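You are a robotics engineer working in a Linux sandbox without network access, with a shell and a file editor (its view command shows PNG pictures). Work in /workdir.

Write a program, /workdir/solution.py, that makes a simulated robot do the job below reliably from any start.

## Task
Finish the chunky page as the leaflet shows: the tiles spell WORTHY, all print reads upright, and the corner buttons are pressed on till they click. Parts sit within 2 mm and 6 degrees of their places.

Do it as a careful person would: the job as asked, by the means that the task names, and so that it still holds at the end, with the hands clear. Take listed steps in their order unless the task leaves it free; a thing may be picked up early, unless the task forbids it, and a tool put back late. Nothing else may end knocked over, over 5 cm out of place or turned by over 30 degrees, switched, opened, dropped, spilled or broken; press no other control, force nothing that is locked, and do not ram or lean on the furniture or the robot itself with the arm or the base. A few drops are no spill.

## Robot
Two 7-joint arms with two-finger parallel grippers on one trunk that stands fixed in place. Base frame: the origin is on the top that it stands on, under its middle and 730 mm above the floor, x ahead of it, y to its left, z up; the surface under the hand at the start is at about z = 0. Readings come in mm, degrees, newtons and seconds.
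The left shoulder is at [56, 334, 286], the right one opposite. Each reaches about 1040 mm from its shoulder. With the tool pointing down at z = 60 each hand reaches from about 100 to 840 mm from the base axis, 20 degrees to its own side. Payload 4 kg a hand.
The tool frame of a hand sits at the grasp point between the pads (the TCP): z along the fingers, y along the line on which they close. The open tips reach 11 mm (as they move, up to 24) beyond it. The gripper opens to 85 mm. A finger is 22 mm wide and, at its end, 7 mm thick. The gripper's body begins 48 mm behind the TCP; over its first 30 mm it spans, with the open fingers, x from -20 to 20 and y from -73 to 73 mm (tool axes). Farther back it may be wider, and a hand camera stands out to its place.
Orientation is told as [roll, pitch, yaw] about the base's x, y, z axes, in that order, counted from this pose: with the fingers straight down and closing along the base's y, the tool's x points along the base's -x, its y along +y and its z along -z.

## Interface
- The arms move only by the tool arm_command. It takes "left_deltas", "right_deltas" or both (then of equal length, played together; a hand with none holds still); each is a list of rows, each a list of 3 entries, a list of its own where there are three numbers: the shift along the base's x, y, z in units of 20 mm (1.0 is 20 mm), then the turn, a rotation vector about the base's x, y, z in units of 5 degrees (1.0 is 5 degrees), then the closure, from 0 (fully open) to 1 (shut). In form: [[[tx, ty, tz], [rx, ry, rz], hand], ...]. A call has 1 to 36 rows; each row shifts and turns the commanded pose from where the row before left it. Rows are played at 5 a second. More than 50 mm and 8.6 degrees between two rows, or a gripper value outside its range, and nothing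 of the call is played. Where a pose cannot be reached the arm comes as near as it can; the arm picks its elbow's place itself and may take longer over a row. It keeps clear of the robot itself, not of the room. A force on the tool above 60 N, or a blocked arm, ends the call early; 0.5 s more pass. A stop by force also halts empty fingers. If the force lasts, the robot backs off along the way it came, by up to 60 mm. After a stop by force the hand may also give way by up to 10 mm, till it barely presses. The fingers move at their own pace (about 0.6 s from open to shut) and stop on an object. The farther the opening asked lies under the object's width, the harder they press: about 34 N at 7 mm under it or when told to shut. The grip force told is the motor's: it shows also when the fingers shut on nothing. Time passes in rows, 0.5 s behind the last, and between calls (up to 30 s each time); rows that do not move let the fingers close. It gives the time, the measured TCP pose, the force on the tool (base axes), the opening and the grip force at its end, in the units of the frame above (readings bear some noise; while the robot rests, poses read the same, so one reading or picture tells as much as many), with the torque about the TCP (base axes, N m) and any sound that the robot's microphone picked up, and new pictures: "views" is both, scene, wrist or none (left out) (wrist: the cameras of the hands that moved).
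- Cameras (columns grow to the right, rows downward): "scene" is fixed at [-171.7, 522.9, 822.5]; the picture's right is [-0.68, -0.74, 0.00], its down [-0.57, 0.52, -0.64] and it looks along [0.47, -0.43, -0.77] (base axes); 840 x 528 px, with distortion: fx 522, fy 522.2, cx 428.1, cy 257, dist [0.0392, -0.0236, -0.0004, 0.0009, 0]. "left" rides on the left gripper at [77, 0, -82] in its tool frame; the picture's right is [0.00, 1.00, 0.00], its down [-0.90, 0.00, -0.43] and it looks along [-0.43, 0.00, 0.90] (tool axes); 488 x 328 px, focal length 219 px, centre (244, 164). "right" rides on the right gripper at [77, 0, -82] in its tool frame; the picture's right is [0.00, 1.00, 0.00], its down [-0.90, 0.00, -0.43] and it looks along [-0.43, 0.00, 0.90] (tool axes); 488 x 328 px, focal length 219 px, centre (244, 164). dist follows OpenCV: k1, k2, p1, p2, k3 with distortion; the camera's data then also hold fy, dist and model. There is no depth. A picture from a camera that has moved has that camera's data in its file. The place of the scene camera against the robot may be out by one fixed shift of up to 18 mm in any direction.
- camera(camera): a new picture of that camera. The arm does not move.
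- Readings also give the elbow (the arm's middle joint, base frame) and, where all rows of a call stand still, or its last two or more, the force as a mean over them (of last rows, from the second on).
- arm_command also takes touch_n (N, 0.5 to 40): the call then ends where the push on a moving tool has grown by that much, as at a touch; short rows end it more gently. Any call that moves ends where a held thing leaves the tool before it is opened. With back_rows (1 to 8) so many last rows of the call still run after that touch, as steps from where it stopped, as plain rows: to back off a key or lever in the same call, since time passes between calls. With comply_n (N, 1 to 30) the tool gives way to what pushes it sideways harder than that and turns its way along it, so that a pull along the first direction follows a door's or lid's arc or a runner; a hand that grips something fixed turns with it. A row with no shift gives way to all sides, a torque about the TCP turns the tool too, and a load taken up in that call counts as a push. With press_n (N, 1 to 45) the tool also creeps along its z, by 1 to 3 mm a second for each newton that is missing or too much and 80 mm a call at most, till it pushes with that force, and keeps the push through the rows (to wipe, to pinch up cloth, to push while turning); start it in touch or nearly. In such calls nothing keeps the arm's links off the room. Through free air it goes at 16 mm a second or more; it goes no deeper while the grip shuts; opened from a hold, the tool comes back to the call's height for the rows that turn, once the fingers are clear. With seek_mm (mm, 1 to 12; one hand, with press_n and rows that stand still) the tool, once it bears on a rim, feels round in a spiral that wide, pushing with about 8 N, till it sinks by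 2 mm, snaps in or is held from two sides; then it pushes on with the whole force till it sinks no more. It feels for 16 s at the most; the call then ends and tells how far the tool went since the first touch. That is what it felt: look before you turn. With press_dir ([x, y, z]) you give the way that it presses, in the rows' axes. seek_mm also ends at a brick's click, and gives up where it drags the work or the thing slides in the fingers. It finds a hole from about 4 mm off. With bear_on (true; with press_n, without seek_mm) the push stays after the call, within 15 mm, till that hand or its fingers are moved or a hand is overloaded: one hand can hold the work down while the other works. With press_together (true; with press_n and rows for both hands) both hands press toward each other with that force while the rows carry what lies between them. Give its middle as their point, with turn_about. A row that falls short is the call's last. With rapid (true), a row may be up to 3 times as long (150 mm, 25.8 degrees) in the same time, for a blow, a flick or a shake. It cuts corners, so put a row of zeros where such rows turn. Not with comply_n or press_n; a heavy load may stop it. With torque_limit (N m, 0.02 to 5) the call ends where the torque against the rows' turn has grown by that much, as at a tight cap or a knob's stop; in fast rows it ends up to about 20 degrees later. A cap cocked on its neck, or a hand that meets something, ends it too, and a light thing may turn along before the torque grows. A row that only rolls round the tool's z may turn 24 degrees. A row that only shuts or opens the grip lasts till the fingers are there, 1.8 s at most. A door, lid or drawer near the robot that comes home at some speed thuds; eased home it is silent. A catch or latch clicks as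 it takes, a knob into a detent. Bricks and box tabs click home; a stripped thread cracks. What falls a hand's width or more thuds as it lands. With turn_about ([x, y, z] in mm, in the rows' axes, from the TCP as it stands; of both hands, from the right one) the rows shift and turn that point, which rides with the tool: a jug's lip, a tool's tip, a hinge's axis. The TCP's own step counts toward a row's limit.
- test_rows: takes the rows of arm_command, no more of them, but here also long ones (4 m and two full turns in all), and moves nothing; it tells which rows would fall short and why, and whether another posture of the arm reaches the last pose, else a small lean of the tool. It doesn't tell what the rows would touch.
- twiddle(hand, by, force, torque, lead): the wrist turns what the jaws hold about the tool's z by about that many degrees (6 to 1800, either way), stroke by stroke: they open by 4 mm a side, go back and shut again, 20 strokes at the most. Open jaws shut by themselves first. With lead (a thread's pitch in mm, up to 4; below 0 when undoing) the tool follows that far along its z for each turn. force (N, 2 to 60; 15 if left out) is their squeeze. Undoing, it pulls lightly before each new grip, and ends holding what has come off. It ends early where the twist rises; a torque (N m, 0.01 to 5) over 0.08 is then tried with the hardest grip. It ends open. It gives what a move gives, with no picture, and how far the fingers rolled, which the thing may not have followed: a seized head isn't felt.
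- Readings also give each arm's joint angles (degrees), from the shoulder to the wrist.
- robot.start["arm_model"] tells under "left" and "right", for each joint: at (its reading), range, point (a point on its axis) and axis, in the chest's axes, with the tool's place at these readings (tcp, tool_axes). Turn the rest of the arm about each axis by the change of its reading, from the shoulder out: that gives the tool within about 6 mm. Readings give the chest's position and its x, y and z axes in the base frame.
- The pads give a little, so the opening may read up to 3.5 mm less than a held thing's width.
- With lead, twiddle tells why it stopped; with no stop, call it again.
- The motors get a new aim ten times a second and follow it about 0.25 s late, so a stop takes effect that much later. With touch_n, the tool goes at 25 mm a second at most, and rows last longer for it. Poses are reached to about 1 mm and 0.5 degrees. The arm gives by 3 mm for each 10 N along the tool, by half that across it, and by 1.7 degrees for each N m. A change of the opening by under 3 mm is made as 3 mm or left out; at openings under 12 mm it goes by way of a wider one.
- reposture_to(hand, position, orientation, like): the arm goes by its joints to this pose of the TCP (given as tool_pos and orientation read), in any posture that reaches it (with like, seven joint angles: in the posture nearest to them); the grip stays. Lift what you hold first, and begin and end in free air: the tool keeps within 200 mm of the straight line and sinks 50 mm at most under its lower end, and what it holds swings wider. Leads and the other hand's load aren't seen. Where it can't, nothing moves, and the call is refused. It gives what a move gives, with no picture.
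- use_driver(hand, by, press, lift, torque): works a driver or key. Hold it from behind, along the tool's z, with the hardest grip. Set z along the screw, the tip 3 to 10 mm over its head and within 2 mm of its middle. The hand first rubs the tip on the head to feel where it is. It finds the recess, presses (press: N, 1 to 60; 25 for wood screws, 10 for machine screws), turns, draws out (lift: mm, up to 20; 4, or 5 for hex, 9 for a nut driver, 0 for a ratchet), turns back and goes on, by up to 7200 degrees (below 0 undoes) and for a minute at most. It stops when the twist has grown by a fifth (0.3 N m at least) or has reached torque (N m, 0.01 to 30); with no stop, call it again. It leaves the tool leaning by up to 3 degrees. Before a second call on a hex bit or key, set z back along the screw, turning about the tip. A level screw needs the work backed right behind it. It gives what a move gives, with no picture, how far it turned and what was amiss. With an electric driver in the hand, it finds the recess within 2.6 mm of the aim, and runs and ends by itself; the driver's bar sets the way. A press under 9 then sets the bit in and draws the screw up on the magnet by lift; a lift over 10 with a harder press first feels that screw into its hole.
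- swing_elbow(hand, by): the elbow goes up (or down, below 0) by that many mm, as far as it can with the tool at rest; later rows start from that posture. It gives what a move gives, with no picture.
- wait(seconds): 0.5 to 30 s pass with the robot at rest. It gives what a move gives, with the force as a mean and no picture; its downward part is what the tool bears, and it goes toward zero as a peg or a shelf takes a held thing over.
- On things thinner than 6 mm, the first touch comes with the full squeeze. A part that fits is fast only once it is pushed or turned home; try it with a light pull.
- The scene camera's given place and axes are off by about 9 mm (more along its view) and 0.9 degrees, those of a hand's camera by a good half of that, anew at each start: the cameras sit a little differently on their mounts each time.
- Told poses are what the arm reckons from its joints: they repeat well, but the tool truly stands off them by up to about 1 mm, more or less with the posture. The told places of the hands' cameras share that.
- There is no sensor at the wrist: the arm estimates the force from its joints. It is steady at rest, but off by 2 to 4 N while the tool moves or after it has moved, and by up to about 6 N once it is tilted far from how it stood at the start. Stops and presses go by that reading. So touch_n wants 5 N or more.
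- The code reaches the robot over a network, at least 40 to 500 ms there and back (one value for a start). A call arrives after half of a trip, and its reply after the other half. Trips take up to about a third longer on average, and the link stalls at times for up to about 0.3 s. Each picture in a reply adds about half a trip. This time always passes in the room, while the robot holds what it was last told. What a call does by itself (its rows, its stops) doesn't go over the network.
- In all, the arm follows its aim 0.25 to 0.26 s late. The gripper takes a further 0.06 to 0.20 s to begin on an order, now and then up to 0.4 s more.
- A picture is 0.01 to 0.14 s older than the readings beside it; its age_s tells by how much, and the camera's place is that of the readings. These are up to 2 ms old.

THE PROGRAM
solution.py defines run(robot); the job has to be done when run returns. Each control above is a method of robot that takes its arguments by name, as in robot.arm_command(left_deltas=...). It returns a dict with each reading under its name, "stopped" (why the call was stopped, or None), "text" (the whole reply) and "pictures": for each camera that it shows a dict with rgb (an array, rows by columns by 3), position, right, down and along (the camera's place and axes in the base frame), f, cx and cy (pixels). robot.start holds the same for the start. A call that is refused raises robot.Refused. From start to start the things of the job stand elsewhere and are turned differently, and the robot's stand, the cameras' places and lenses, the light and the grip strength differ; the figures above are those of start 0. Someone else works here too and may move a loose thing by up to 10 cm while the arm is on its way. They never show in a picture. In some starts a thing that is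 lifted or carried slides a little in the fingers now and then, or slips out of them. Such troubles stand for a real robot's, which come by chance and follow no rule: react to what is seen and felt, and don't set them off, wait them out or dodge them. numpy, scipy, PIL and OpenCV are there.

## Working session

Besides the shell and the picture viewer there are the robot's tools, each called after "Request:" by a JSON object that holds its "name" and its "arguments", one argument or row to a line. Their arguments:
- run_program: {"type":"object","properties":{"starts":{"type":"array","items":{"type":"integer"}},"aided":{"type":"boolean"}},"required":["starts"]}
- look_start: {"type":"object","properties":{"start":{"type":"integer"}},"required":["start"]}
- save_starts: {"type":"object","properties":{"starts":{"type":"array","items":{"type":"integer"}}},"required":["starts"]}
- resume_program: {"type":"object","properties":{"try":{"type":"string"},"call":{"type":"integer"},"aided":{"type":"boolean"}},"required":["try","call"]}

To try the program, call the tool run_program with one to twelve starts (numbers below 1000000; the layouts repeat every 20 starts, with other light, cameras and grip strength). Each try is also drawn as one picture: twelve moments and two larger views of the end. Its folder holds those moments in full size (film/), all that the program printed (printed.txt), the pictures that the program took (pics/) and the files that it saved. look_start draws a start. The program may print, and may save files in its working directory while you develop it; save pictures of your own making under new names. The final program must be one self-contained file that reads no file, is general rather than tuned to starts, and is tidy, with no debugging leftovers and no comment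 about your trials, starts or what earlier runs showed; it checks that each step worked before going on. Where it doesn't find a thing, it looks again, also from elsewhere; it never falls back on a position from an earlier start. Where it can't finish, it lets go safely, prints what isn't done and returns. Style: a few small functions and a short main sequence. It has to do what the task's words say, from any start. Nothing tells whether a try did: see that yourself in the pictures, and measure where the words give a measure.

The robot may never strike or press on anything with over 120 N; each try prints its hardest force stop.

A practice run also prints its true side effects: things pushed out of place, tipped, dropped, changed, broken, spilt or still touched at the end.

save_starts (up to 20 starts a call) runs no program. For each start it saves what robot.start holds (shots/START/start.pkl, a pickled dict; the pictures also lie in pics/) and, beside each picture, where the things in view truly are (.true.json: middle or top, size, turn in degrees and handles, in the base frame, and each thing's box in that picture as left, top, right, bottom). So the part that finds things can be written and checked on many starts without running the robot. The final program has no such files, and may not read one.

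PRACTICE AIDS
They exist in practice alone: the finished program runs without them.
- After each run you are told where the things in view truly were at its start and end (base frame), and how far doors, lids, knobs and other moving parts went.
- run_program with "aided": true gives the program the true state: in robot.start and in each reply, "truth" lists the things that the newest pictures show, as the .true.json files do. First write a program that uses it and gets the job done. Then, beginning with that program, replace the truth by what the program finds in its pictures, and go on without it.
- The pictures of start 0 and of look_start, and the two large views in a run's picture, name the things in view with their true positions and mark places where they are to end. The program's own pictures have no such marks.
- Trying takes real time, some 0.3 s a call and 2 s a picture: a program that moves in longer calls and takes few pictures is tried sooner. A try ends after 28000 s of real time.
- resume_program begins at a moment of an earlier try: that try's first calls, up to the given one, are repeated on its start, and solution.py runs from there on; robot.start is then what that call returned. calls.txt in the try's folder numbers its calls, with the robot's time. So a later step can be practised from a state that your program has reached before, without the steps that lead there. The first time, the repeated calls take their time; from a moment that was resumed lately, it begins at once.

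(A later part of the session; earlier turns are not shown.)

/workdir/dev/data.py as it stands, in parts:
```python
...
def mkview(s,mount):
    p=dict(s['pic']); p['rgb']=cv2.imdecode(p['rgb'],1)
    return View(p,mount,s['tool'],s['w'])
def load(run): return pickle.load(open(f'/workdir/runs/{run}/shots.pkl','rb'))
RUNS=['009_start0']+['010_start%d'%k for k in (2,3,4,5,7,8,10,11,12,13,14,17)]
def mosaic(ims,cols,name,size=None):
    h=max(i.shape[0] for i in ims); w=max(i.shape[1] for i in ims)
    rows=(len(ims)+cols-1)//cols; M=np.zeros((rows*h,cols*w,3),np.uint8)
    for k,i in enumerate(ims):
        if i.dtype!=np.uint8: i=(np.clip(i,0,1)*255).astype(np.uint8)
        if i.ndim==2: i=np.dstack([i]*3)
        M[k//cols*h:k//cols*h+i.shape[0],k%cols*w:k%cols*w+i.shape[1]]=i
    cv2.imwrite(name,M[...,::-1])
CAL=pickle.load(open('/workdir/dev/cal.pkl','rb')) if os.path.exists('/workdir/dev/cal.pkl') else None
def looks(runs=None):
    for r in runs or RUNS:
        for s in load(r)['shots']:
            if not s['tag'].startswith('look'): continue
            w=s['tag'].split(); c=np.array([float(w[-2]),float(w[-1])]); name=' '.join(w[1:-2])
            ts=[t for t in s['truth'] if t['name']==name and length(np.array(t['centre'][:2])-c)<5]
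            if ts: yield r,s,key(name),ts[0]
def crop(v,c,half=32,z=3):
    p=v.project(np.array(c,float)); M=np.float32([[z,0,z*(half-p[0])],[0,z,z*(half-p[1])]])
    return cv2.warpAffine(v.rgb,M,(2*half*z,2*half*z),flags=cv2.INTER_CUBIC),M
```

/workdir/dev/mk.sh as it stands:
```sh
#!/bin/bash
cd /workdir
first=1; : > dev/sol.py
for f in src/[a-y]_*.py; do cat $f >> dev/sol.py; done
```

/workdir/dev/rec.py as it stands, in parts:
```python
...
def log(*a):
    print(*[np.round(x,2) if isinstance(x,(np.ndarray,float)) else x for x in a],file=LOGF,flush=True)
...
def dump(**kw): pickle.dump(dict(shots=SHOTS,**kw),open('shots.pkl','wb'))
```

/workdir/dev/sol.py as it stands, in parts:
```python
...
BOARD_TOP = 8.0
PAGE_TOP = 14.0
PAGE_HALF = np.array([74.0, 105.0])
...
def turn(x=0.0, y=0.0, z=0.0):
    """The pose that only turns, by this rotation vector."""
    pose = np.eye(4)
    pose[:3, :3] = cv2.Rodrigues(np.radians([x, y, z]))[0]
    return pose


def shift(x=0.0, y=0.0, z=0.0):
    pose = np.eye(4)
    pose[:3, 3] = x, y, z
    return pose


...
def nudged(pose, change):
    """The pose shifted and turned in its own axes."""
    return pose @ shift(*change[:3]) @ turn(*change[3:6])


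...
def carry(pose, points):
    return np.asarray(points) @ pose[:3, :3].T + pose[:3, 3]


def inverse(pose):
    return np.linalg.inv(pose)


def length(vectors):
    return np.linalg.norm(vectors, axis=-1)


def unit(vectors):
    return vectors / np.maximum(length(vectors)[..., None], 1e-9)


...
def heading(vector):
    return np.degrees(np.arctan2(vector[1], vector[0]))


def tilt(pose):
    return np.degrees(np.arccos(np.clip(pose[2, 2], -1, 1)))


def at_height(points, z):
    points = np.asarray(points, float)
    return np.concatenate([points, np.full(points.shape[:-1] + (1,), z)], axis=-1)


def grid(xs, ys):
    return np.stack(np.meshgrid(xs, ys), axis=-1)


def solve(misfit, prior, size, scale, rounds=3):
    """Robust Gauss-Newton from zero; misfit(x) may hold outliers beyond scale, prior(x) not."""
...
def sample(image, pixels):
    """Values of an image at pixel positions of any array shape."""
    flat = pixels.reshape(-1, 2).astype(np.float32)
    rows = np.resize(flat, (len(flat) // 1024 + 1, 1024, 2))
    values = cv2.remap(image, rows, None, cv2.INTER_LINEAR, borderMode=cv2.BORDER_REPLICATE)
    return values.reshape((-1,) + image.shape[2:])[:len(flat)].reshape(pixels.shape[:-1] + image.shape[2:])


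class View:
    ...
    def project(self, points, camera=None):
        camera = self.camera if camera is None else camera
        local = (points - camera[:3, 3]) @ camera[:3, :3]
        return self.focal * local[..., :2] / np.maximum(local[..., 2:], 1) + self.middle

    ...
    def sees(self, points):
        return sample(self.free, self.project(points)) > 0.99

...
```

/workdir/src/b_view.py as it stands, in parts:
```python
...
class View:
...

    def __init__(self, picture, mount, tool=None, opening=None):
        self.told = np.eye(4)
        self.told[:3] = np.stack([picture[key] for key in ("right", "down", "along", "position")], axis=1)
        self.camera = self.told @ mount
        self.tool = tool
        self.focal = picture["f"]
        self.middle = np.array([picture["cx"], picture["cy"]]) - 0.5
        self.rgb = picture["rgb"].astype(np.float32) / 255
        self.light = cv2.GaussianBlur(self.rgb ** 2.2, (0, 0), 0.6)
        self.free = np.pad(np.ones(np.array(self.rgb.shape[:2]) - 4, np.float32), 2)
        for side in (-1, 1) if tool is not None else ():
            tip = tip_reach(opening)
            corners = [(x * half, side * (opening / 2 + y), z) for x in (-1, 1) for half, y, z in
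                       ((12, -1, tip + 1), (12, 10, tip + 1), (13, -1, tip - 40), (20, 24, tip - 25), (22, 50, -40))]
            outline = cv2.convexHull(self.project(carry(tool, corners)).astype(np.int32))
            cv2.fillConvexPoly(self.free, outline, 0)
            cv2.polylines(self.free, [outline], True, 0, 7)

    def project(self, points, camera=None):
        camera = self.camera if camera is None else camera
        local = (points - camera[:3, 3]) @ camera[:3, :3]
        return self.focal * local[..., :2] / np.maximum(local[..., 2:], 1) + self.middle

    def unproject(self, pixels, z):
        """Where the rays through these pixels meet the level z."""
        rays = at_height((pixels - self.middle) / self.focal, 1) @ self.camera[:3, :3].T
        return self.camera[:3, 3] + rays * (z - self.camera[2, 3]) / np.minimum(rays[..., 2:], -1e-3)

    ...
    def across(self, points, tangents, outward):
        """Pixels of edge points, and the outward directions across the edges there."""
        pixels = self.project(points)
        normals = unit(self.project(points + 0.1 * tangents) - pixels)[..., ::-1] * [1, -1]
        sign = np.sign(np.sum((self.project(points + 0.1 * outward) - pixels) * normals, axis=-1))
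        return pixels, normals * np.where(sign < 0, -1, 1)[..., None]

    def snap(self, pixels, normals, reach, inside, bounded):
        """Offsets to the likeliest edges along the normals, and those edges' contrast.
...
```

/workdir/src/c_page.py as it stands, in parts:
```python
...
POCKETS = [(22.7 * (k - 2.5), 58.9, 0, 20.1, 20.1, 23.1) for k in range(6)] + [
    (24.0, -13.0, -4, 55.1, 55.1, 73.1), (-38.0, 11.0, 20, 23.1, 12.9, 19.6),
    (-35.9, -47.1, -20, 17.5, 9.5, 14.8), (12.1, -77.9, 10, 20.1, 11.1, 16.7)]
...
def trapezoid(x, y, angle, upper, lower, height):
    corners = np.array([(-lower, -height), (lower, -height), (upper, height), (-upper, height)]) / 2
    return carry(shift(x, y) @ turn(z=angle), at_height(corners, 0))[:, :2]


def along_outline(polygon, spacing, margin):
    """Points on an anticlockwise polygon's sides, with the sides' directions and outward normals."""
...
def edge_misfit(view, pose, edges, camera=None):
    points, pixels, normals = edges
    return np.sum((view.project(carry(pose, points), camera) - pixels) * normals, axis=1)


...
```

View /workdir/dev/a.png

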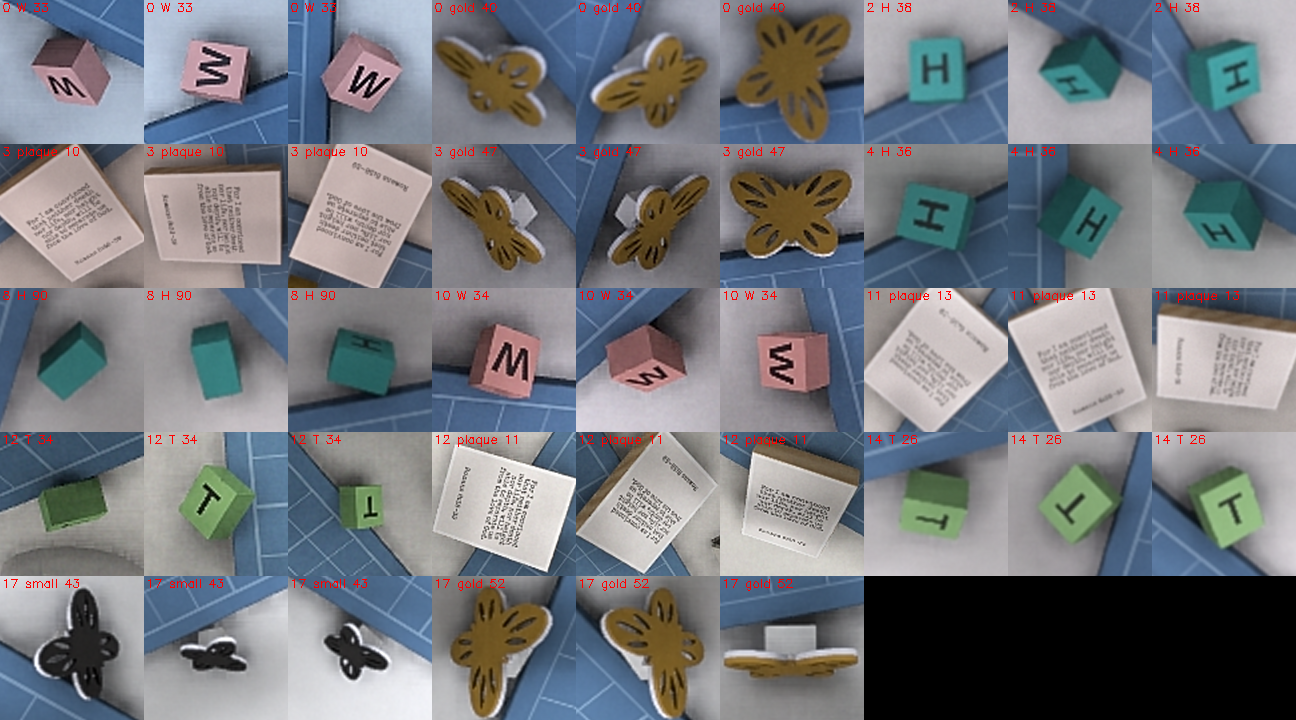

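```bash
cd /workdir/dev; cat > t7.py <<'E'
from data import *
ims=[]
for r in ('010_start12',):
    for s in load(r)['shots']:
        if s['tag']=='survey': ims.append(mkview(s,CAL[r,s['hand']]['mount']).rgb)
mosaic(ims,3,'a.png')
# colours
from collections import defaultdict
C=defaultdict(list); REF={}
for r in RUNS:
    D=load(r)
    for h in('right','left'):
        c=CAL[r,h]; out=[]
        for s in D['shots']:
            if s['hand']==h and s['tag']=='page':
                v=mkview(s,c['mount'])
                pts=carry(c['page'],at_height(grid(np.arange(-70,71,4),np.arange(-100,101,4)),0)).reshape(-1,3); pts=pts[v.sees(pts)]
                col=sample(v.rgb,v.project(pts)); pg=np.median(col[col[:,0]>np.percentile(col[:,0],50)],axis=0)
                pts=carry(c['page'],at_height(grid(np.r_[-130:-90:4,90:130:4],np.arange(-100,101,4)),-6)).reshape(-1,3); pts=pts[v.sees(pts)]
                col=sample(v.rgb,v.project(pts)); bd=np.median(col,axis=0)
                out.append(np.r_[pg,bd])
        REF[r,h]=np.mean(out,0)
        print(r,h,np.mean(out,0),np.std(out,0)[[0,5]], np.mean(out,0)[3:]/np.mean(out,0)[:3])
pickle.dump(REF,open('ref.pkl','wb'))
E
python t7.py
```

```text
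009_start0 right [0.9  0.84 0.87 0.36 0.51 0.7 ] [0.07 0.04] [0.4 0.6 0.8]
009_start0 left [0.82 0.82 0.86 0.3  0.45 0.64] [0.05 0.03] [0.37 0.55 0.75]
010_start2 right [0.82 0.7  0.69 0.3  0.39 0.52] [0.04 0.02] [0.37 0.56 0.75]
010_start2 left [0.85 0.76 0.75 0.3  0.41 0.54] [0.03 0.01] [0.36 0.53 0.71]
010_start3 right [0.86 0.78 0.79 0.33 0.44 0.59] [0.05 0.03] [0.38 0.56 0.75]
010_start3 left [0.79 0.65 0.61 0.28 0.35 0.44] [0.05 0.01] [0.36 0.54 0.71]
010_start4 right [0.95 0.91 0.89 0.39 0.54 0.7 ] [0.05 0.04] [0.41 0.6  0.79]
010_start4 left [0.81 0.74 0.73 0.3  0.41 0.53] [0.07 0.03] [0.37 0.55 0.72]
010_start5 right [0.87 0.87 0.88 0.35 0.5  0.68] [0.08 0.07] [0.4  0.58 0.77]
010_start5 left [0.88 0.84 0.86 0.32 0.46 0.63] [0.09 0.04] [0.36 0.55 0.73]
010_start7 right [0.93 0.86 0.86 0.39 0.52 0.68] [0.05 0.04] [0.42 0.6  0.79]
010_start7 left [0.84 0.79 0.8  0.32 0.46 0.61] [0.06 0.02] [0.39 0.58 0.77]
010_start8 right [0.98 0.9  0.91 0.38 0.51 0.7 ] [0.02 0.01] [0.39 0.57 0.76]
010_start8 left [0.84 0.76 0.74 0.31 0.41 0.54] [0.05 0.03] [0.36 0.54 0.73]
010_start10 right [0.82 0.78 0.81 0.32 0.45 0.63] [0.06 0.01] [0.38 0.58 0.78]
010_start10 left [0.83 0.75 0.75 0.31 0.41 0.56] [0.02 0.02] [0.37 0.55 0.74]
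010_start11 right [0.92 0.83 0.81 0.33 0.44 0.57] [0.05 0.08] [0.36 0.53 0.7 ]
010_start11 left [0.92 0.83 0.8  0.36 0.47 0.59] [0.05 0.03] [0.39 0.56 0.74]
010_start12 right [0.83 0.8  0.78 0.35 0.48 0.61] [0.05 0.03] [0.42 0.61 0.79]
010_start12 left [0.87 0.84 0.79 0.36 0.48 0.6 ] [0.01 0.03] [0.41 0.58 0.75]
010_start13 right [0.94 0.89 0.87 0.38 0.52 0.67] [0.05 0.05] [0.4  0.59 0.77]
010_start13 left [0.85 0.8  0.81 0.31 0.44 0.59] [0.06 0.03] [0.36 0.55 0.73]
010_start14 right [0.93 0.84 0.82 0.36 0.48 0.62] [0.04 0.01] [0.38 0.57 0.76]
010_start14 left [0.91 0.85 0.87 0.34 0.47 0.65] [0.09 0.06] [0.37 0.55 0.74]
010_start17 right [0.96 0.9  0.88 0.37 0.51 0.66] [0.03 0.03] [0.39 0.57 0.75]
010_start17 left [0.76 0.68 0.69 0.27 0.36 0.49] [0.02 0.  ] [0.36 0.53 0.71]
```

View /workdir/dev/a.png

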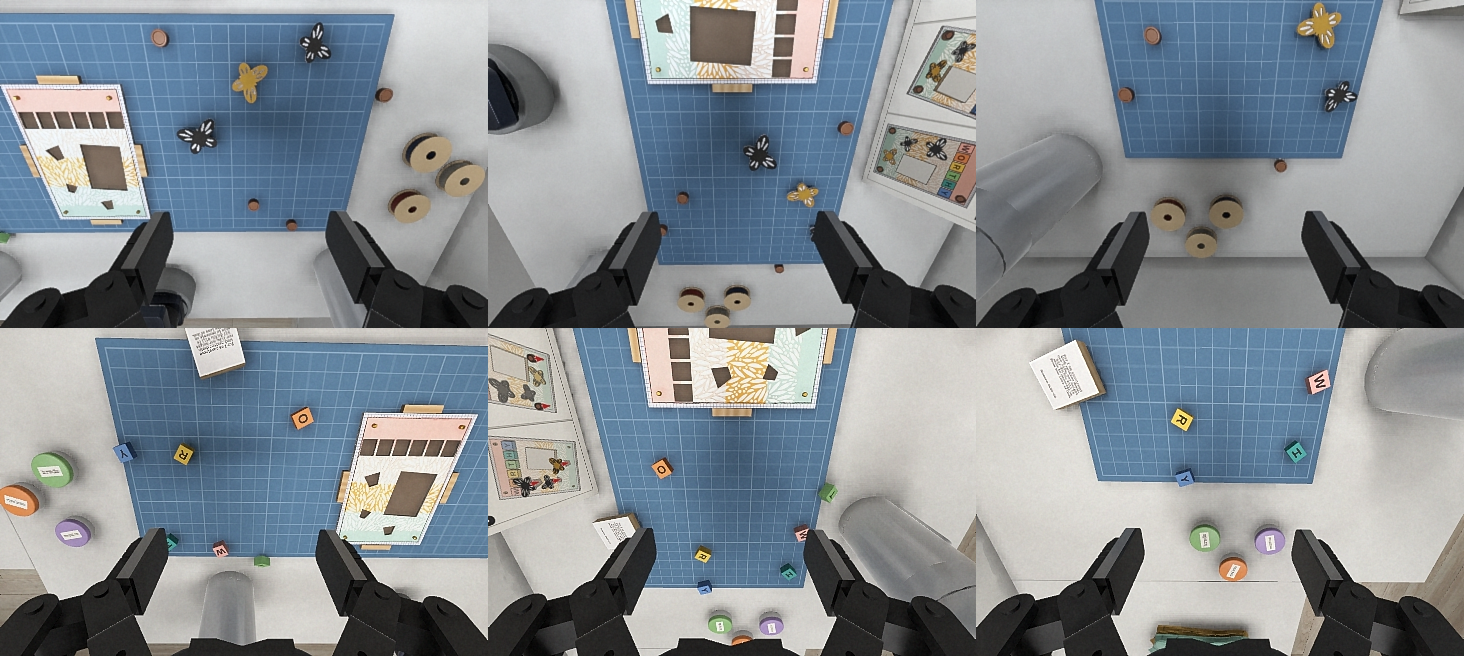

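```bash
cd /workdir/dev; cat > t8.py <<'E'
from data import *
from collections import defaultdict
REF=pickle.load(open('ref.pkl','rb')); C=defaultdict(list)
B=np.array([.34,.48,.63])
def feat(c):
    l=np.log(c+0.03); return np.array([l[0]-l[1],l[2]-l[1],l.mean()])
for r,s,k,t in looks():
    if t['tilt']>3: continue
    v=mkview(s,CAL[r,s['hand']]['mount']); rgb=v.rgb*(B/REF[r,s['hand']][3:]).astype(np.float32)
    P=shift(*(np.array(t['centre'])+[1,0,0]))@turn(z=t['yaw']); sx,sy,sz=t['size']
    def col(p): 
        w=carry(P,np.array(p,float).reshape(-1,3)); return sample(rgb,v.project(w))
    if k in 'WORTHY':
        c=col([(x,y,7) for x in(-5,0,5) for y in(-8.3,8.3)]); C[k].append(feat(np.median(c,0)))
        c=col(at_height(grid(np.arange(-5,5.1,.5),np.arange(-5,5.1,.5)),7)); C[k+'ink'].append(feat(np.median(c[c.sum(1)<np.percentile(c.sum(1),15)],0)))
    elif k=='plaque':
        c=col([(x,y,6.5) for x in(-20,-10,0,10,20) for y in(-12,30)]); C[k].append(feat(np.median(c,0)))
        c=col(at_height(grid(np.arange(-15,15.1,.5),np.arange(0,20.1,.5)),6.5)); C['text'].append(feat(np.mean(c,0)))
    elif k=='button':
        c=col(at_height(grid(np.arange(-5,5.1,1),np.arange(-5,5.1,1)),5.2)); C[k].append(feat(np.median(c,0)))
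    else:
        c=col(at_height(grid(np.arange(-2,2.1,1),np.arange(-4,4.1,1)),7.5)); C[k].append(feat(np.median(c,0)))
    if k in list('WORTHY')+['plaque','button']:
        for n,d in (((1,0,0),sx),((-1,0,0),sx),((0,1,0),sy),((0,-1,0),sy)):
            n=np.array(n,float); w=carry(P,n*d/2); 
            if unit(v.camera[:3,3]-w)@(P[:3,:3]@n)>0.33: C[k+'side'].append(feat(col([n*d/2])[0]))
    ring=carry(P,np.array([(np.cos(a),np.sin(a),0) for a in np.arange(0,6.2,.2)])*(max(sx,sy)/2+20)-[0,0,sz/2]); c=sample(rgb,v.project(ring[v.sees(ring)]))
    b=c[c[:,2]/c[:,0]>1.4]; tb=c[c[:,2]/c[:,0]<1.2]
    if len(b)>8: C['board'].append(feat(np.median(b,0)))
    if len(tb)>8: C['table'].append(feat(np.median(tb,0)))
for k in sorted(C):
    a=np.array(C[k]); print(k.ljust(11),len(a),np.median(a,0),a.std(0),np.percentile(a[:,2],[0,100]))
E
python t8.py
```

```text
H           20 [-0.75  0.01 -0.76] [0.06 0.01 0.11] [-0.87 -0.46]
Hink        20 [-0.54  0.06 -1.58] [0.13 0.03 0.27] [-2.05 -1.12]
Hside       12 [-0.73  0.06 -1.58] [0.05 0.05 0.19] [-1.79 -1.06]
O           26 [ 0.45 -0.53 -0.73] [0.02 0.05 0.13] [-0.96 -0.52]
Oink        26 [ 0.58 -0.47 -1.88] [0.11 0.18 0.36] [-2.48 -1.16]
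Oside       13 [ 0.44 -0.4  -1.33] [0.06 0.12 0.17] [-1.69 -1.17]
R           24 [ 0.14 -0.8  -0.5 ] [0.01 0.05 0.13] [-0.89 -0.29]
Rink        24 [ 0.23 -0.91 -1.84] [0.06 0.2  0.37] [-2.66 -1.02]
Rside       13 [ 0.13 -0.71 -1.3 ] [0.03 0.11 0.18] [-1.68 -0.95]
T           22 [-0.29 -0.36 -0.6 ] [0.01 0.02 0.12] [-0.76 -0.34]
Tink        22 [-0.29 -0.35 -1.51] [0.07 0.09 0.32] [-2.13 -0.99]
Tside       13 [-0.3  -0.37 -1.22] [0.02 0.05 0.19] [-1.62 -0.92]
W           20 [ 0.27 -0.01 -0.3 ] [0.02 0.01 0.12] [-0.64 -0.15]
Wink        20 [ 0.4   0.02 -1.44] [0.09 0.04 0.31] [-2.08 -0.94]
Wside       14 [ 0.3  -0.01 -1.04] [0.03 0.04 0.31] [-1.77 -0.54]
Y           22 [-0.34  0.35 -0.6 ] [0.02 0.01 0.08] [-0.81 -0.42]
Yink        22 [-0.28  0.4  -1.46] [0.06 0.05 0.2 ] [-1.78 -1.08]
Yside       12 [-0.36  0.4  -1.27] [0.03 0.04 0.18] [-1.54 -0.96]
board       304 [-0.32  0.26 -0.86] [0.01 0.01 0.12] [-1.35 -0.59]
button      104 [ 0.3  -0.2  -1.05] [0.03 0.03 0.14] [-1.51 -0.56]
buttonside  70 [ 0.15  0.02 -1.55] [0.14 0.11 0.21] [-2.03 -0.88]
gold        20 [ 0.22 -0.78 -0.92] [0.01 0.03 0.08] [-1.17 -0.78]
large       26 [ 0.    0.01 -1.67] [0.01 0.01 0.11] [-1.94 -1.55]
plaque      20 [-0.02  0.03 -0.14] [0.01 0.01 0.08] [-0.28  0.03]
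small       24 [ 0.    0.02 -1.65] [0.01 0.01 0.12] [-1.91 -1.32]
table       111 [-0.02  0.02 -0.34] [0.01 0.01 0.17] [-0.97 -0.05]
text        20 [-0.01  0.03 -0.24] [0.01 0.01 0.09] [-0.44 -0.12]
```

```bash
cd /workdir; cat > src/d_parts.py <<'E'
# ---------------------------------------------------------------- the parts

# Paints, once the board sets the white balance: log(red/green), log(blue/green), range of log brightness.
BOARD_RGB = np.array([0.34, 0.48, 0.63])
PAINTS = {
    "pink": (0.28, -0.01, -2.2, 0.1), "orange": (0.45, -0.48, -2.4, -0.3), "yellow": (0.17, -0.76, -2.4, -0.1),
    "green": (-0.29, -0.36, -2.2, -0.2), "teal": (-0.70, 0.03, -2.2, -0.3), "blue": (-0.35, 0.365, -2.0, -0.3),
    "brown": (0.30, -0.20, -1.8, -0.6), "black": (0.0, 0.01, -3.0, -1.35), "white": (-0.02, 0.02, -1.05, 0.3),
    "board": (-0.32, 0.26, -1.9, -0.4), "grid": (-0.21, 0.17, -1.5, -0.1), "wood": (0.17, -0.30, -1.6, -0.1)}
LETTERS = {
    "W": [[(-6.3, 5), (-3.3, -5), (0, 4.6), (3.3, -5), (6.3, 5)]],
    "O": [[(4.4 * np.cos(a), 4.7 * np.sin(a)) for a in np.linspace(0, 2 * np.pi, 17)]],
    "R": [[(-3.6, -5), (-3.6, 4.6), (1.5, 4.6), (3.6, 3.4), (3.6, 1), (1.5, -0.4), (-3.6, -0.4)], [(1, -1), (4, -5)]],
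    "T": [[(-4, 4.6), (4, 4.6)], [(0, 4.6), (0, -5)]],
    "H": [[(-3.5, 5), (-3.5, -5)], [(3.5, 5), (3.5, -5)], [(-3.5, 0.2), (3.5, 0.2)]],
    "Y": [[(-3.6, 5), (0, -0.3), (3.6, 5)], [(0, -0.3), (0, -5)]]}
VERSE = [[(-17, y), (17, y)] for y in (-26, -2, 2.8, 7.6, 12.4, 17.2, 22)]
# A butterfly's wings and body as ellipses, in wingspans: x, y, half axes, turn.
WINGS = [(side * x, y, long, short, side * angle) for side in (-1, 1) for x, y, long, short, angle in
         ((0.24, 0.16, 0.29, 0.165, 35), (0.18, -0.16, 0.21, 0.14, -45))] + [(0, 0, 0.055, 0.245, 0)]
UP = np.array([0.0, 0.0, 1.0])


def ellipse(x, y, long, short, angle):
    around = np.linspace(0, 2 * np.pi, 28, endpoint=False)
    points = np.stack([long * np.cos(around), short * np.sin(around)], axis=1) * 1.004
    return carry(shift(x, y) @ turn(z=angle), at_height(points, 0))[:, :2]


def depth_in(polygons, points):
    """How far each point lies inside the polygons; below zero outside."""
    return np.array([max(cv2.pointPolygonTest(np.float32(polygon), tuple(map(float, point[:2])), True)
                         for polygon in polygons) for point in points])


def colour_maps(view):
    """For each pixel: the share of each paint, the log brightness, and how much of an edge is there."""
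    logs = np.log(cv2.GaussianBlur(view.rgb, (0, 0), 0.7) * view.balance + 0.03).astype(np.float32)
    red, blue, bright = logs[..., 0] - logs[..., 1], logs[..., 2] - logs[..., 1], logs.mean(axis=-1)
    misses = [np.sqrt((red - r) ** 2 + (blue - b) ** 2 + (0.6 * (bright - bright.clip(low, high))) ** 2)
              for r, b, low, high in PAINTS.values()]
    weights = np.exp(-np.minimum(misses, 1) / 0.025)
    shares = weights / (weights.sum(axis=0) + np.exp(-0.24 / 0.025))
    slope = length(np.concatenate(np.gradient(logs, axis=(0, 1)), axis=-1))
    return dict(zip(PAINTS, shares.astype(np.float32)), bright=bright, edge=np.tanh(slope / 0.12))


class Shape:
    """A kind of part. Its origin is the middle of its underside; its top layer has one paint."""

    def __init__(self, paint, polygons, height, layer, strokes=(), foot=None, symmetry=360, fragile=False):
        self.paint, self.height, self.symmetry, self.fragile = paint, height, symmetry, fragile
        self.solid = layer == height
        self.outline = cv2.convexHull(np.float32(np.vstack(polygons)))[:, 0].astype(float)
        self.radius = length(self.outline).max()
        lower = self.outline if foot is None else foot
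        self.hull = np.vstack([at_height(lower, 0), at_height(self.outline, height),
                               at_height(self.outline, 0 if foot is None else height - 3)])
        self.anchor = np.array([0, 0, height - layer / 2])
        self.build_skin(polygons, layer)
        self.build_print(strokes)

    def build_skin(self, polygons, layer):
        """Points on the painted faces with their normals, and edges with the two faces that meet in each."""
        step = self.radius / 4.5
        rim = [np.vstack(item) for item in zip(*(along_outline(p, step * 0.8, 1.5) for p in polygons))]
        points, tangents, outward = (item[depth_in(polygons, rim[0]) < 0.05] for item in rim)
        ups = np.tile(UP, (len(points), 1))
        edges = [(points + self.height * UP, tangents, outward + ups, ups, outward),
                 (points + (self.height - layer) * UP, tangents, outward - ups, -ups, outward)]
        face = grid(*[np.arange(-4.5, 5) * step] * 2).reshape(-1, 2)
        face = np.vstack([face[depth_in(polygons, face) > 1], (points - 1.3 * outward)[::2, :2]])
        skin = [(at_height(face, self.height), np.tile(UP, (len(face), 1)))]
        if self.solid:
            skin += [(at_height(face, 0), -skin[0][1])] + [(points + z * UP, outward) for z in (1.5, 7, 12.5)]
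            for corner in self.outline:
                x, y = np.diag(at_height(np.sign(corner), 0))[:2]
                edges += [np.array([at_height(corner, z), UP, x + y, x, y])[:, None] for z in (2, 4.5, 7, 9.5, 12)]
        self.edges = [np.vstack(item) for item in zip(*edges)]
        self.skin, self.normals = (np.vstack(item) for item in zip(*skin))
        self.area = step ** 2 * np.sum(depth_in(polygons, grid(*[np.arange(-4.5, 5) * step] * 2).reshape(-1, 2)) > 0)

    def build_print(self, strokes):
        """Points on the top, and how much darker than their mean the print makes each."""
        self.print_points = self.ink = None
        if strokes:
            half = np.abs(self.outline).max(axis=0) - 1.5
            points = grid(np.linspace(-half[0], half[0], 13), np.linspace(-half[1], half[1], 15)).reshape(-1, 2)
            sheet = np.zeros((400, 400), np.float32)
            cv2.polylines(sheet, [np.int32(np.array(line) * 5 + 200.5) for line in strokes], False, 1.0, 10)
            ink = sample(cv2.GaussianBlur(sheet, (0, 0), 0.3 * self.radius), points * 5 + 200)
            self.print_points, self.ink = at_height(points, self.height), unit(ink - ink.mean())

    def edges_seen(self, eyes):
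        """Which edges show from these directions, and which of them bound the paint."""
        first, second = (eyes @ faces.T > 0.04 for faces in self.edges[3:])
        bounding = (first ^ second) & (self.solid | (eyes[..., 2:] > 0.1))
        return bounding | (first & second & self.solid), bounding

    def evidence(self, view, poses):
        """For each pose, how well the paint, the edges and the print agree with a view, each from 0 to 1."""
        maps = view.maps(self.paint)
        turns = poses[:, :3, :3]
        eyes = unit(((view.camera[:3, 3] - poses[:, :3, 3])[:, None] @ turns)[:, 0] - self.anchor)
        read = lambda points: sample(maps, view.project(points @ turns.transpose(0, 2, 1) + poses[:, None, :3, 3]))
        mean = lambda values, k, weights: (np.sum(values[..., k] * values[..., 3] * weights, axis=1) /
                                           (np.sum((0.3 + 0.7 * values[..., 3]) * weights, axis=1) + 1e-6))
        points, tangents, outward = self.edges[:3]
        shown, bounding = self.edges_seen(eyes)
        beyond = unit(np.cross(tangents, eyes[:, None]))
        beyond *= np.sign(np.sum(beyond * outward, axis=-1, keepdims=True))
        pixel = length(view.camera[:3, 3] - poses[0, :3, 3]) / view.focal
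        paint = mean(read(self.skin), 0, np.clip(eyes @ self.normals.T - 0.05, 0, 1))
        paint -= mean(read(points + 2 * pixel * beyond), 0, bounding)
        return np.stack([paint, mean(read(points), 2, shown), self.print_evidence(read, eyes)], axis=1)

    def print_evidence(self, read, eyes):
        if self.ink is None:
            return np.zeros(len(eyes))
        values = read(self.print_points)
        bright, free = values[..., 1], values[..., 3]
        dark = free * (np.sum(bright * free, axis=1, keepdims=True) / (free.sum(axis=1, keepdims=True) + 1e-6) - bright)
        return dark @ self.ink / np.hypot(length(dark), 0.04 * len(self.ink) ** 0.5) * np.clip(5 * eyes[:, 2], 0, 1)

    def score(self, views, poses):
        return np.mean([self.evidence(view, poses) @ [1, 0.5, 1] for view in views], axis=0)


def tile(letter, paint):
    return Shape(paint, [trapezoid(0, 0, 0, 19, 19, 22)], 14, 14, LETTERS[letter],
                 symmetry=180 if letter in "OH" else 360)


def butterfly(span, paint, pocket):
    wings = [ellipse(*np.array(wing) * [span, span, span, span, 1]) for wing in WINGS]
    return Shape(paint, wings, 15, 1, foot=trapezoid(0, 0, 0, *np.array(pocket[3:]) - 1.1), fragile=True)


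BUTTON = Shape("brown", [ellipse(0, 0, 9, 9, 0)], 10.5, 0, symmetry=0)
PLAQUE = Shape("white", [trapezoid(0, 0, 0, 54, 54, 72)], 13, 0, VERSE)
SHAPES = {f"tile {letter}": tile(letter, paint) for letter, paint in zip("WORTHY", PAINTS)}
SHAPES.update({"plaque": PLAQUE, "large butterfly": butterfly(54, "black", POCKETS[7]),
               "small butterfly": butterfly(40, "black", POCKETS[8]),
               "gold butterfly": butterfly(46, "yellow", POCKETS[9])})


# ---------------------------------------------------------------- finding parts

def blobs(view, shape):
    """Pixels at the middles of patches that have about the paint and size of a part."""
    paint, bright = view.maps(shape.paint)[..., 0], view.maps(shape.paint)[..., 1]
    area = shape.area
    if shape is PLAQUE:
        strokes = cv2.morphologyEx(bright, cv2.MORPH_BLACKHAT, np.ones((5, 5))) > 0.1
        white = cv2.GaussianBlur(paint, (0, 0), 3) > 0.85
        paint, area = cv2.GaussianBlur(np.float32(strokes), (0, 0), 3) * white * 2.5, 0.25 * area
    patches = np.uint8((cv2.GaussianBlur(paint, (0, 0), 1.2) > 0.5) & (view.free > 0))
    _, _, sizes, middles = cv2.connectedComponentsWithStats(patches)
    rays = view.unproject(middles, BOARD_TOP + shape.anchor[2]) - view.camera[:3, 3]
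    facing = np.clip(-unit(rays)[:, 2], 0.7 if shape.solid else 0.1, 1)
    ratio = sizes[:, 4] * (rays @ view.camera[:3, 2] / view.focal) ** 2 * (unit(rays) @ view.camera[:3, 2]) / facing / area
    return middles[1:][((ratio > 0.2) & (ratio < 2.8) & (length(rays) < 650))[1:]]


def levels_at(page, point):
    """Heights of the surfaces that a part near this point may rest on."""
    local = carry(inverse(page), point)[:2]
    board, sheet = np.max(np.abs(local - [0, 20]) - [400, 160]), np.max(np.abs(local) - PAGE_HALF)
    return [z for z, there in ((0.0, board > -45), (BOARD_TOP, board < 25), (PAGE_TOP, sheet < 10)) if there]


def resting(shape, view, pixels, turns, levels):
    """Poses with these orientations, seen at these pixels, whose lowest points lie on these levels."""
    heights = levels - (turns[:, 2] @ (shape.hull - shape.anchor).T).min(axis=1)
    poses = np.tile(np.eye(4), (len(turns), 1, 1))
    poses[:, :3, :3] = turns
    poses[:, :3, 3] = view.unproject(pixels, heights[:, None]) - turns @ shape.anchor
    return poses


def search_pose(shape, views, pixel, page, count=2500):
    """The resting pose near a pixel of the first view that fits all views best, and its score."""
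    random = np.random.default_rng(0)
    levels = levels_at(page, views[0].unproject(pixel, BOARD_TOP + shape.anchor[2]))
    lying = [turn(x=90), turn(x=-90), turn(y=90), turn(y=-90), turn(x=180)] if shape.solid else []
    flat = [(turn(z=yaw) @ side)[:3, :3] for side in [np.eye(4)] + lying for yaw in range(0, 360, 12) for _ in levels]
    loose = Rotation.random(4 * count, random).as_matrix()
    turns = np.vstack([flat, loose[loose[:, 2, 2] > (-1 if shape.solid else 0.3)][:count]])
    levels, tilted = np.resize(levels, len(turns)), np.arange(len(turns)) >= len(flat)
    pixels = np.tile(pixel, (len(turns), 1))
    stray = shape.radius * views[0].focal / length(views[0].unproject(pixel, 0) - views[0].camera[:3, 3])
    rate = lambda p, t, k: shape.score(views, resting(shape, views[0], p, t, levels[k])) - 0.06 * tilted[k]
    kinds = np.arange(len(turns))
    scores = rate(pixels, turns, kinds)
    for keep, spread in ((40, 1), (40, 0.8), (24, 0.6), (16, 0.45), (10, 0.3), (6, 0.2), (4, 0.12), (3, 0.07)):
        order = np.argsort(-scores)
        best = np.r_[order[tilted[kinds[order]]][:keep], order[~tilted[kinds[order]]][:keep // 2 + 1]]
        parents = np.repeat(best, 500 // len(best))
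        steps = random.normal(size=(len(parents), 5)) * spread * (np.r_[-1, parents[:-1]] == parents)[:, None]
        steps[:, :2] *= tilted[kinds[parents], None]
        turns = Rotation.from_rotvec(steps[:, :3] * 0.14).as_matrix() @ turns[parents]
        pixels, kinds = pixels[parents] + steps[:, 3:] * stray * 0.13, kinds[parents]
        scores = rate(pixels, turns, kinds)
        winners = np.argmax(scores.reshape(len(best), -1), axis=1) + np.arange(len(best)) * (500 // len(best))
        pixels, turns, kinds, scores = pixels[winners], turns[winners], kinds[winners], scores[winners]
    best = [np.argmax(scores)]
    return resting(shape, views[0], pixels[best], turns[best], levels[kinds[best]])[0], scores[best[0]]


def part_edges(shape, view, pose, reach):
    """Edges of a part that a view shows: their points on the part, their pixels and their normals."""
    points, tangents, outward = shape.edges[:3]
    shown, bounding = shape.edges_seen(unit(carry(inverse(pose), view.camera[:3, 3]) - shape.anchor))
    world = carry(pose, points)
    pixels, normals = view.across(world, tangents @ pose[:3, :3].T, outward @ pose[:3, :3].T)
    offsets, contrast = view.snap(pixels, normals, reach, view.maps(shape.paint)[..., 0].copy(), bounding)
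    good = shown & (contrast > 0.03) & view.sees(world)
    return points[good], (pixels + offsets[:, None] * normals)[good], normals[good]


def fit_edges(shape, views, pose, prior, reaches=(3, 2, 1.5)):
    """The pose refined on the part's edges, held by prior(pose), and the share of edges that agree."""
    for reach in reaches:
        found = [part_edges(shape, view, pose, reach) for view in views]
        misfit = lambda x: np.concatenate([edge_misfit(v, nudged(pose, x), e) for v, e in zip(views, found)])
        change = solve(misfit, lambda x: np.r_[prior(nudged(pose, x)), x / 5], 6, reach / 3)
        errors = misfit(change)
        pose = nudged(pose, change)
    return pose, np.sum(np.abs(errors) < 0.7) / max(len(errors), 20)


def fit_resting(shape, views, pose):
    """A pose from search_pose, refined."""
    lowest = lambda other: carry(other, shape.hull)[:, 2].min()
    flat = np.abs(pose[2, :3]).max() > 0.9999
    prior = lambda other: np.r_[(lowest(other) - lowest(pose)) / 0.3, (other - pose)[2, :3] * (500 if flat else 10)]
    return fit_edges(shape, views, pose, prior)[0]


E
python - <<'E'
s=open('/workdir/src/b_view.py').read()
s=s.replace('''    def __init__(self, picture, mount, tool=None, opening=None):
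''','''    def __init__(self, picture, mount, tool=None, opening=None, balance=1.0):
''').replace('''        self.tool = tool
''','''        self.tool, self.balance, self.colours = tool, balance, None
''').replace('''    def project(self, points, camera=None):''','''    def maps(self, paint):
        """For each pixel: the share of this paint, the log brightness, the edge strength, and whether it is free."""
        self.colours = self.colours or colour_maps(self)
        return cv2.merge([self.colours[paint], self.colours["bright"], self.colours["edge"], self.free])

    def project(self, points, camera=None):''')
open('/workdir/src/b_view.py','w').write(s)
E
dev/mk.sh; cd dev; cat >> data.py <<'E'
REF=pickle.load(open('/workdir/dev/ref.pkl','rb'))
def view_of(r,s):
    v=mkview(s,CAL[r,s['hand']]['mount']); v.balance=BOARD_RGB/REF[r,s['hand']][3:]; return v
SH={k:SHAPES['tile '+k] for k in 'WORTHY'}; SH.update(plaque=PLAQUE,button=BUTTON,**{k:SHAPES[k+' butterfly'] for k in('large','small','gold')})
def overlay(v,shape,pose,half=36,z=3,txt=''):
    im,M=crop(v,carry(pose,shape.anchor),half,z); im=(np.clip(im,0,1)*255).astype(np.uint8)
    shown,b=shape.edges_seen(unit(carry(inverse(pose),v.camera[:3,3])-shape.anchor))
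    for p in v.project(carry(pose,shape.edges[0][shown])):
        q=M@np.r_[p,1]; cv2.circle(im,tuple(np.int32(q*16)),12,(255,0,0),-1,cv2.LINE_AA,4)
    a,b=[M@np.r_[v.project(carry(pose,np.array(p,float))),1] for p in((0,shape.radius*.6,shape.height),(0,shape.radius*.9,shape.height))]
    cv2.line(im,tuple(np.int32(a)),tuple(np.int32(b)),(255,0,255),2)
    cv2.putText(im,txt,(2,11),0,0.4,(255,255,0),1); return im
def groups(runs=None):
    G={}
    for r,s,k,t in looks(runs): G.setdefault((r,s['tag']),[]).append((r,s,k,t))
    return G.values()
E
cat > t9.py <<'E'
from data import *
import time
out=[]; t0=time.time()
runs=RUNS[int(sys.argv[1])::2]
for g in groups(runs):
    r,s,k,t=g[0]; sh=SH[k]; V=[view_of(r,x[1]) for x in g]; page=CAL[r,s['hand']]['page']
    c=np.array(t['centre']); B=blobs(V[0],sh)
    d=length(V[0].unproject(B,c[2])-c) if len(B) else np.array([99])
    if d.min()>20: print('NO BLOB',r,k,t['tilt'],c,len(B)); continue
    res=[]
    for vs in (V[:1],V):
        P,sc=search_pose(sh,vs,B[d.argmin()],page); P2=fit_resting(sh,vs,P); res.append((P2,sc,sh.evidence(vs[0],P2[None])[0]))
    out.append((r,s['tag'],k,t,res))
pickle.dump(out,open('fit%s.pkl'%sys.argv[1],'wb')); print(time.time()-t0)
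E
cat > t10.py <<'E'
from data import *
from collections import defaultdict
O=pickle.load(open('fit0.pkl','rb'))+pickle.load(open('fit1.pkl','rb')); S=defaultdict(list)
for r,tag,k,t,res in O:
    sh=SH[k]
    for n,(P,sc,ev) in enumerate(res):
        c=carry(P,[0,(sh.outline[:,1].max()+sh.outline[:,1].min())/2,sh.height/2])-t['centre']; sym=sh.symmetry or 1
        dy=(heading(P[:,0])-t['yaw']+sym/2)%sym-sym/2; dt=tilt(P)-t['tilt']
        if length(c)>3 or abs(dy)>5 or abs(dt)>5 or t['tilt']>3: print(r[9:],k,'multi' if n else 'one',t['tilt'],c,round(dy),round(dt),round(sc,2),ev) if (n or length(c)>3 or abs(dy)>5 or abs(dt)>5) else 0
        else: S[k,n].append(np.r_[c,dy,sc,ev])
for k in sorted(S):
    a=np.array(S[k]); 
    if k[1]==0: print(k,len(a),a[:,:4].mean(0),a[:,:4].std(0),'min',a[:,4:].min(0),'med',np.median(a[:,4:],0))
E
export OMP_NUM_THREADS=1 OPENBLAS_NUM_THREADS=1; python t9.py 0 & python t9.py 1; wait; python t10.py
```

```text
NO BLOB 010_start7 button 0 [ 132. -245.    5.] 0
43.04817867279053
50.83763837814331
0 W multi 33 [ 0.18  0.07 -0.38] 1 0 2.27 [0.99 0.88 0.93]
0 O one 0 [ 2.35 -2.54 -7.73] 1 0 2.3 [0.91 0.96 0.81]
0 gold multi 40 [ 0.02 -0.21 -0.26] 0 -1 0.97 [0.47 0.96 0.  ]
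0 button one 0 [-1.08  2.81  5.33] 0 65 1.09 [0.63 0.9  0.  ]
0 button one 0 [-1.23 -3.47 -7.64] 0 0 1.41 [0.92 0.89 0.  ]
3 plaque one 10 [-22.03 -14.29  34.71] -41 49 1.12 [1.   0.   0.18]
3 plaque multi 10 [-0.01  0.51 -0.74] 0 0 1.44 [0.31 0.98 0.5 ]
3 gold multi 47 [ 0.25  0.72 -0.35] 0 -2 1.19 [0.62 0.98 0.  ]
3 button one 0 [-3.86 -1.52 -7.73] 0 0 1.46 [0.97 0.96 0.  ]
5 T one 0 [-1.57 -1.64 -7.87] 1 0 2.4 [0.98 0.93 0.91]
5 button one 0 [-3.4  -2.98 -7.67] 0 0 1.45 [0.94 0.93 0.  ]
5 R one 0 [-1.49  4.83 -7.92] 1 0 2.19 [0.71 0.94 0.79]
8 R one 0 [-3.09  0.38 -7.75] 0 0 2.33 [0.91 0.97 0.86]
8 H one 90 [ 0.08  0.26 -0.73] -43 0 1.73 [0.79 0.98 0.45]
8 H multi 90 [ 0.15  0.07 -0.55] 7 0 1.58 [0.78 0.98 0.  ]
8 gold one 0 [ 3.88 -3.43 -8.14] -1 0 1.08 [0.63 0.87 0.  ]
8 button one 0 [ 0.03 -3.6  -7.6 ] 0 0 1.41 [0.86 0.9  0.  ]
8 button multi 0 [ 1.02 -2.59 -4.2 ] 0 28 1.31 [0.88 0.85 0.  ]
8 button one 0 [ 1.54 -2.3  -7.61] 0 0 1.37 [0.95 0.79 0.  ]
8 button multi 0 [ 2.52 -1.68 -3.77] 0 30 1.27 [0.93 0.8  0.  ]
11 O one 0 [-3.52  0.27 -7.79] 0 0 2.26 [0.9  0.94 0.86]
11 R one 0 [ 3.9  -4.64 -7.7 ] 0 0 2.29 [0.87 0.94 0.78]
11 H one 0 [-3.42  0.63 -7.74] 0 0 2.33 [0.86 0.85 0.83]
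11 plaque one 13 [16.24 29.14 34.77] 91 63 1.09 [1.   0.   0.15]
11 plaque multi 13 [ 5.73 21.44 31.46] -83 64 0.92 [1.   0.   0.02]
11 gold one 0 [ 3.04 -3.07 -8.07] -1 0 1.18 [0.67 0.89 0.  ]
11 button one 0 [2.17 5.38 5.18] 0 73 1.3 [0.77 0.99 0.  ]
13 T one 0 [ 0.96 -3.13 -7.74] 2 0 2.38 [0.98 0.89 0.85]
13 H one 0 [-3.37 -1.33 -7.71] 0 0 2.36 [0.9  0.92 0.85]
13 button one 0 [-3.07 -1.36 -7.69] 0 0 1.42 [0.96 0.88 0.  ]
17 O one 0 [-3.34 -0.62 -7.75] 1 0 2.31 [0.91 0.98 0.83]
17 R one 0 [ 2.58  2.32 -7.76] 0 0 2.28 [0.88 0.98 0.81]
17 small multi 43 [-1.11 -0.59 -0.7 ] 0 0 1.15 [0.84 0.99 0.  ]
17 gold multi 52 [-0.64 -0.61 -0.29] -1 -1 1.02 [0.65 0.97 0.  ]
17 button one 0 [-0.43  2.3  -7.73] 0 0 1.4 [0.87 0.94 0.  ]
17 button multi 0 [-3.42  1.16 -2.87] 0 44 1.02 [0.86 0.9  0.  ]
2 W one 0 [-1.59  3.32 -7.83] 0 0 2.29 [0.95 0.79 0.88]
2 R one 0 [-3.04 -2.06 -7.78] 1 0 2.33 [0.92 0.95 0.84]
2 H one 38 [-0.94 -0.48 -1.15] -6 1 2.25 [0.87 0.82 0.92]
2 H multi 38 [ 0.13 -0.27 -0.41] -1 0 2.14 [0.88 0.86 0.91]
2 small one 0 [ 2.35 -2.39 -8.02] 0 0 1.31 [0.82 0.96 0.  ]
2 gold one 0 [-4.42 -0.44 -8.05] 0 0 1.19 [0.62 0.89 0.  ]
4 H multi 36 [ 0.24 -0.14  0.33] 0 0 2.22 [0.96 0.9  0.93]
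4 O one 0 [-1.52  3.3  -7.7 ] 2 0 2.28 [0.9  0.96 0.87]
4 small one 0 [ 3.63 -0.24 -8.02] 2 0 1.31 [0.83 0.93 0.  ]
4 button one 0 [-2.4  -2.89 -7.61] 0 0 1.44 [0.88 0.95 0.  ]
7 O one 0 [-2.8   2.2  -7.75] 2 0 2.25 [0.84 0.94 0.87]
7 large one 0 [ 3.02 -0.78 -7.91] 0 0 1.3 [0.83 0.94 0.  ]
7 gold one 0 [ 3.29 -1.53 -8.09] -1 0 1.02 [0.54 0.85 0.  ]
7 button one 0 [-3.83  1.42 -7.84] 0 0 1.38 [0.86 0.91 0.  ]
7 button multi 0 [-2.61 -3.49 -3.64] 0 34 1.24 [0.65 0.81 0.  ]
7 button one 0 [-3.59 -2.64 -7.66] 0 0 1.38 [0.85 0.89 0.  ]
7 button multi 0 [-5.7  -3.77 -2.91] 0 51 1.09 [0.82 0.91 0.  ]
10 W multi 34 [0.57 0.15 0.46] 0 1 2.2 [0.98 0.92 0.91]
10 T one 0 [ 1.93  2.72 -7.79] 1 0 2.36 [0.92 0.85 0.8 ]
10 Y one 0 [ 2.63  2.61 -7.84] -1 0 2.03 [0.66 0.9  0.86]
10 gold one 0 [ 4.91 -1.33 -8.05] 0 0 1.16 [0.67 0.93 0.  ]
12 W one 0 [-2.23  1.3  -8.  ] 2 0 2.37 [0.98 0.95 0.82]
12 T one 34 [ 13.34 -10.92   9.19] 118 93 1.65 [0.65 0.8  0.56]
12 T multi 34 [0.13 0.62 0.51] 0 0 2.02 [0.92 0.96 0.25]
12 plaque one 11 [-0.84  0.66  0.43] 0 -11 1.11 [0.43 0.8  0.06]
12 plaque multi 11 [0.38 1.02 0.4 ] -180 0 1.07 [0.47 0.94 0.26]
12 button one 0 [ 3.34  0.87 -7.77] 0 0 1.43 [0.93 0.95 0.  ]
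12 button one 0 [ 1.92 -0.51 -7.63] 0 0 1.43 [0.97 0.92 0.  ]
12 button multi 0 [ 1.44 -3.76 -3.04] 0 36 1.25 [0.93 0.91 0.  ]
14 H one 0 [-0.28 -2.99 -7.74] 0 0 2.37 [0.93 0.91 0.91]
14 T multi 26 [0.04 0.85 0.17] -1 1 2.24 [0.97 0.82 0.93]
14 gold one 0 [ 4.08 -2.35 -8.06] -2 0 1.15 [0.65 0.89 0.  ]
('H', 0) 7 [-0.17  0.26 -0.18  0.53] [0.6  0.36 0.06 0.26] min [2.12 0.72 0.89 0.9 ] med [2.32 0.9  0.93 0.93]
('O', 0) 8 [-0.12  0.13 -0.21  0.07] [0.49 0.51 0.03 0.49] min [2.13 0.68 0.97 0.91] med [2.27 0.85 0.99 0.92]
('R', 0) 7 [-0.22  0.35 -0.19  0.43] [0.41 0.23 0.05 0.84] min [2.18 0.76 0.96 0.91] med [2.22 0.81 0.99 0.92]
('T', 0) 8 [-0.   -0.04 -0.15  0.28] [0.31 0.48 0.09 0.56] min [2.25 0.92 0.83 0.9 ] med [2.32 0.93 0.93 0.91]
('W', 0) 8 [ 0.08  0.31 -0.19  0.21] [0.4  0.27 0.1  0.59] min [2.3  0.94 0.85 0.89] med [2.34 0.96 0.91 0.91]
('Y', 0) 10 [-0.25  0.09 -0.22  0.24] [0.4  0.22 0.04 0.74] min [1.99 0.58 0.81 0.91] med [2.11 0.74 0.9  0.92]
('button', 0) 37 [ 0.1   0.18  0.11 -0.06] [0.58 0.48 0.03 0.27] min [1.26 0.72 0.85 0.  ] med [1.38 0.83 0.95 0.  ]
('gold', 0) 4 [ 0.18 -0.02 -0.75  0.44] [0.45 0.14 0.08 0.78] min [1.01 0.52 0.97 0.  ] med [1.09 0.59 0.98 0.  ]
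('large', 0) 12 [ 0.19  0.06 -0.57 -0.18] [0.53 0.46 0.13 0.66] min [1.16 0.58 0.94 0.  ] med [1.26 0.7  0.96 0.  ]
('plaque', 0) 10 [-0.31  0.02 -0.88  0.31] [0.39 0.44 0.07 0.52] min [1.55 0.49 0.98 0.49] med [1.98 0.84 1.   0.61]
('small', 0) 10 [ 0.06 -0.05 -0.63 -0.33] [0.29 0.56 0.13 0.62] min [0.95 0.46 0.88 0.  ] med [1.27 0.69 0.96 0.  ]
```

```bash
cd /workdir/dev; cat > t11.py <<'E'
from data import *
ims=[]; n=0
for g in groups(['010_start7','010_start8','010_start12']):
    r,s,k,t=g[0]
    if k=='button' and n<6:
        n+=1
        for x in g:
            v=view_of(r,x[1]); P=shift(*(np.array(t['centre'])-[0,0,5]))
            a,M=crop(v,t['centre'],18,4); ims.append(a); ims.append(cv2.warpAffine(v.maps('brown')[...,0],M,(144,144)))
for g in groups(['010_start7','010_start8','010_start12','010_start11']):
    r,s,k,t=g[0]
    if k=='plaque':
        v=view_of(r,s); P=shift(*(np.array(t['centre'])-[0,0,6.5]))@turn(z=t['yaw'])
        px=v.project(carry(P,at_height(grid(np.linspace(-36,36,144),np.linspace(36,-36,144)),13)))
        ims+= [sample(v.rgb,px),sample(v.maps('white')[...,2].copy(),px)]
mosaic(ims,8,'a.png')
E
python t11.py
```

```text
(no output)
```

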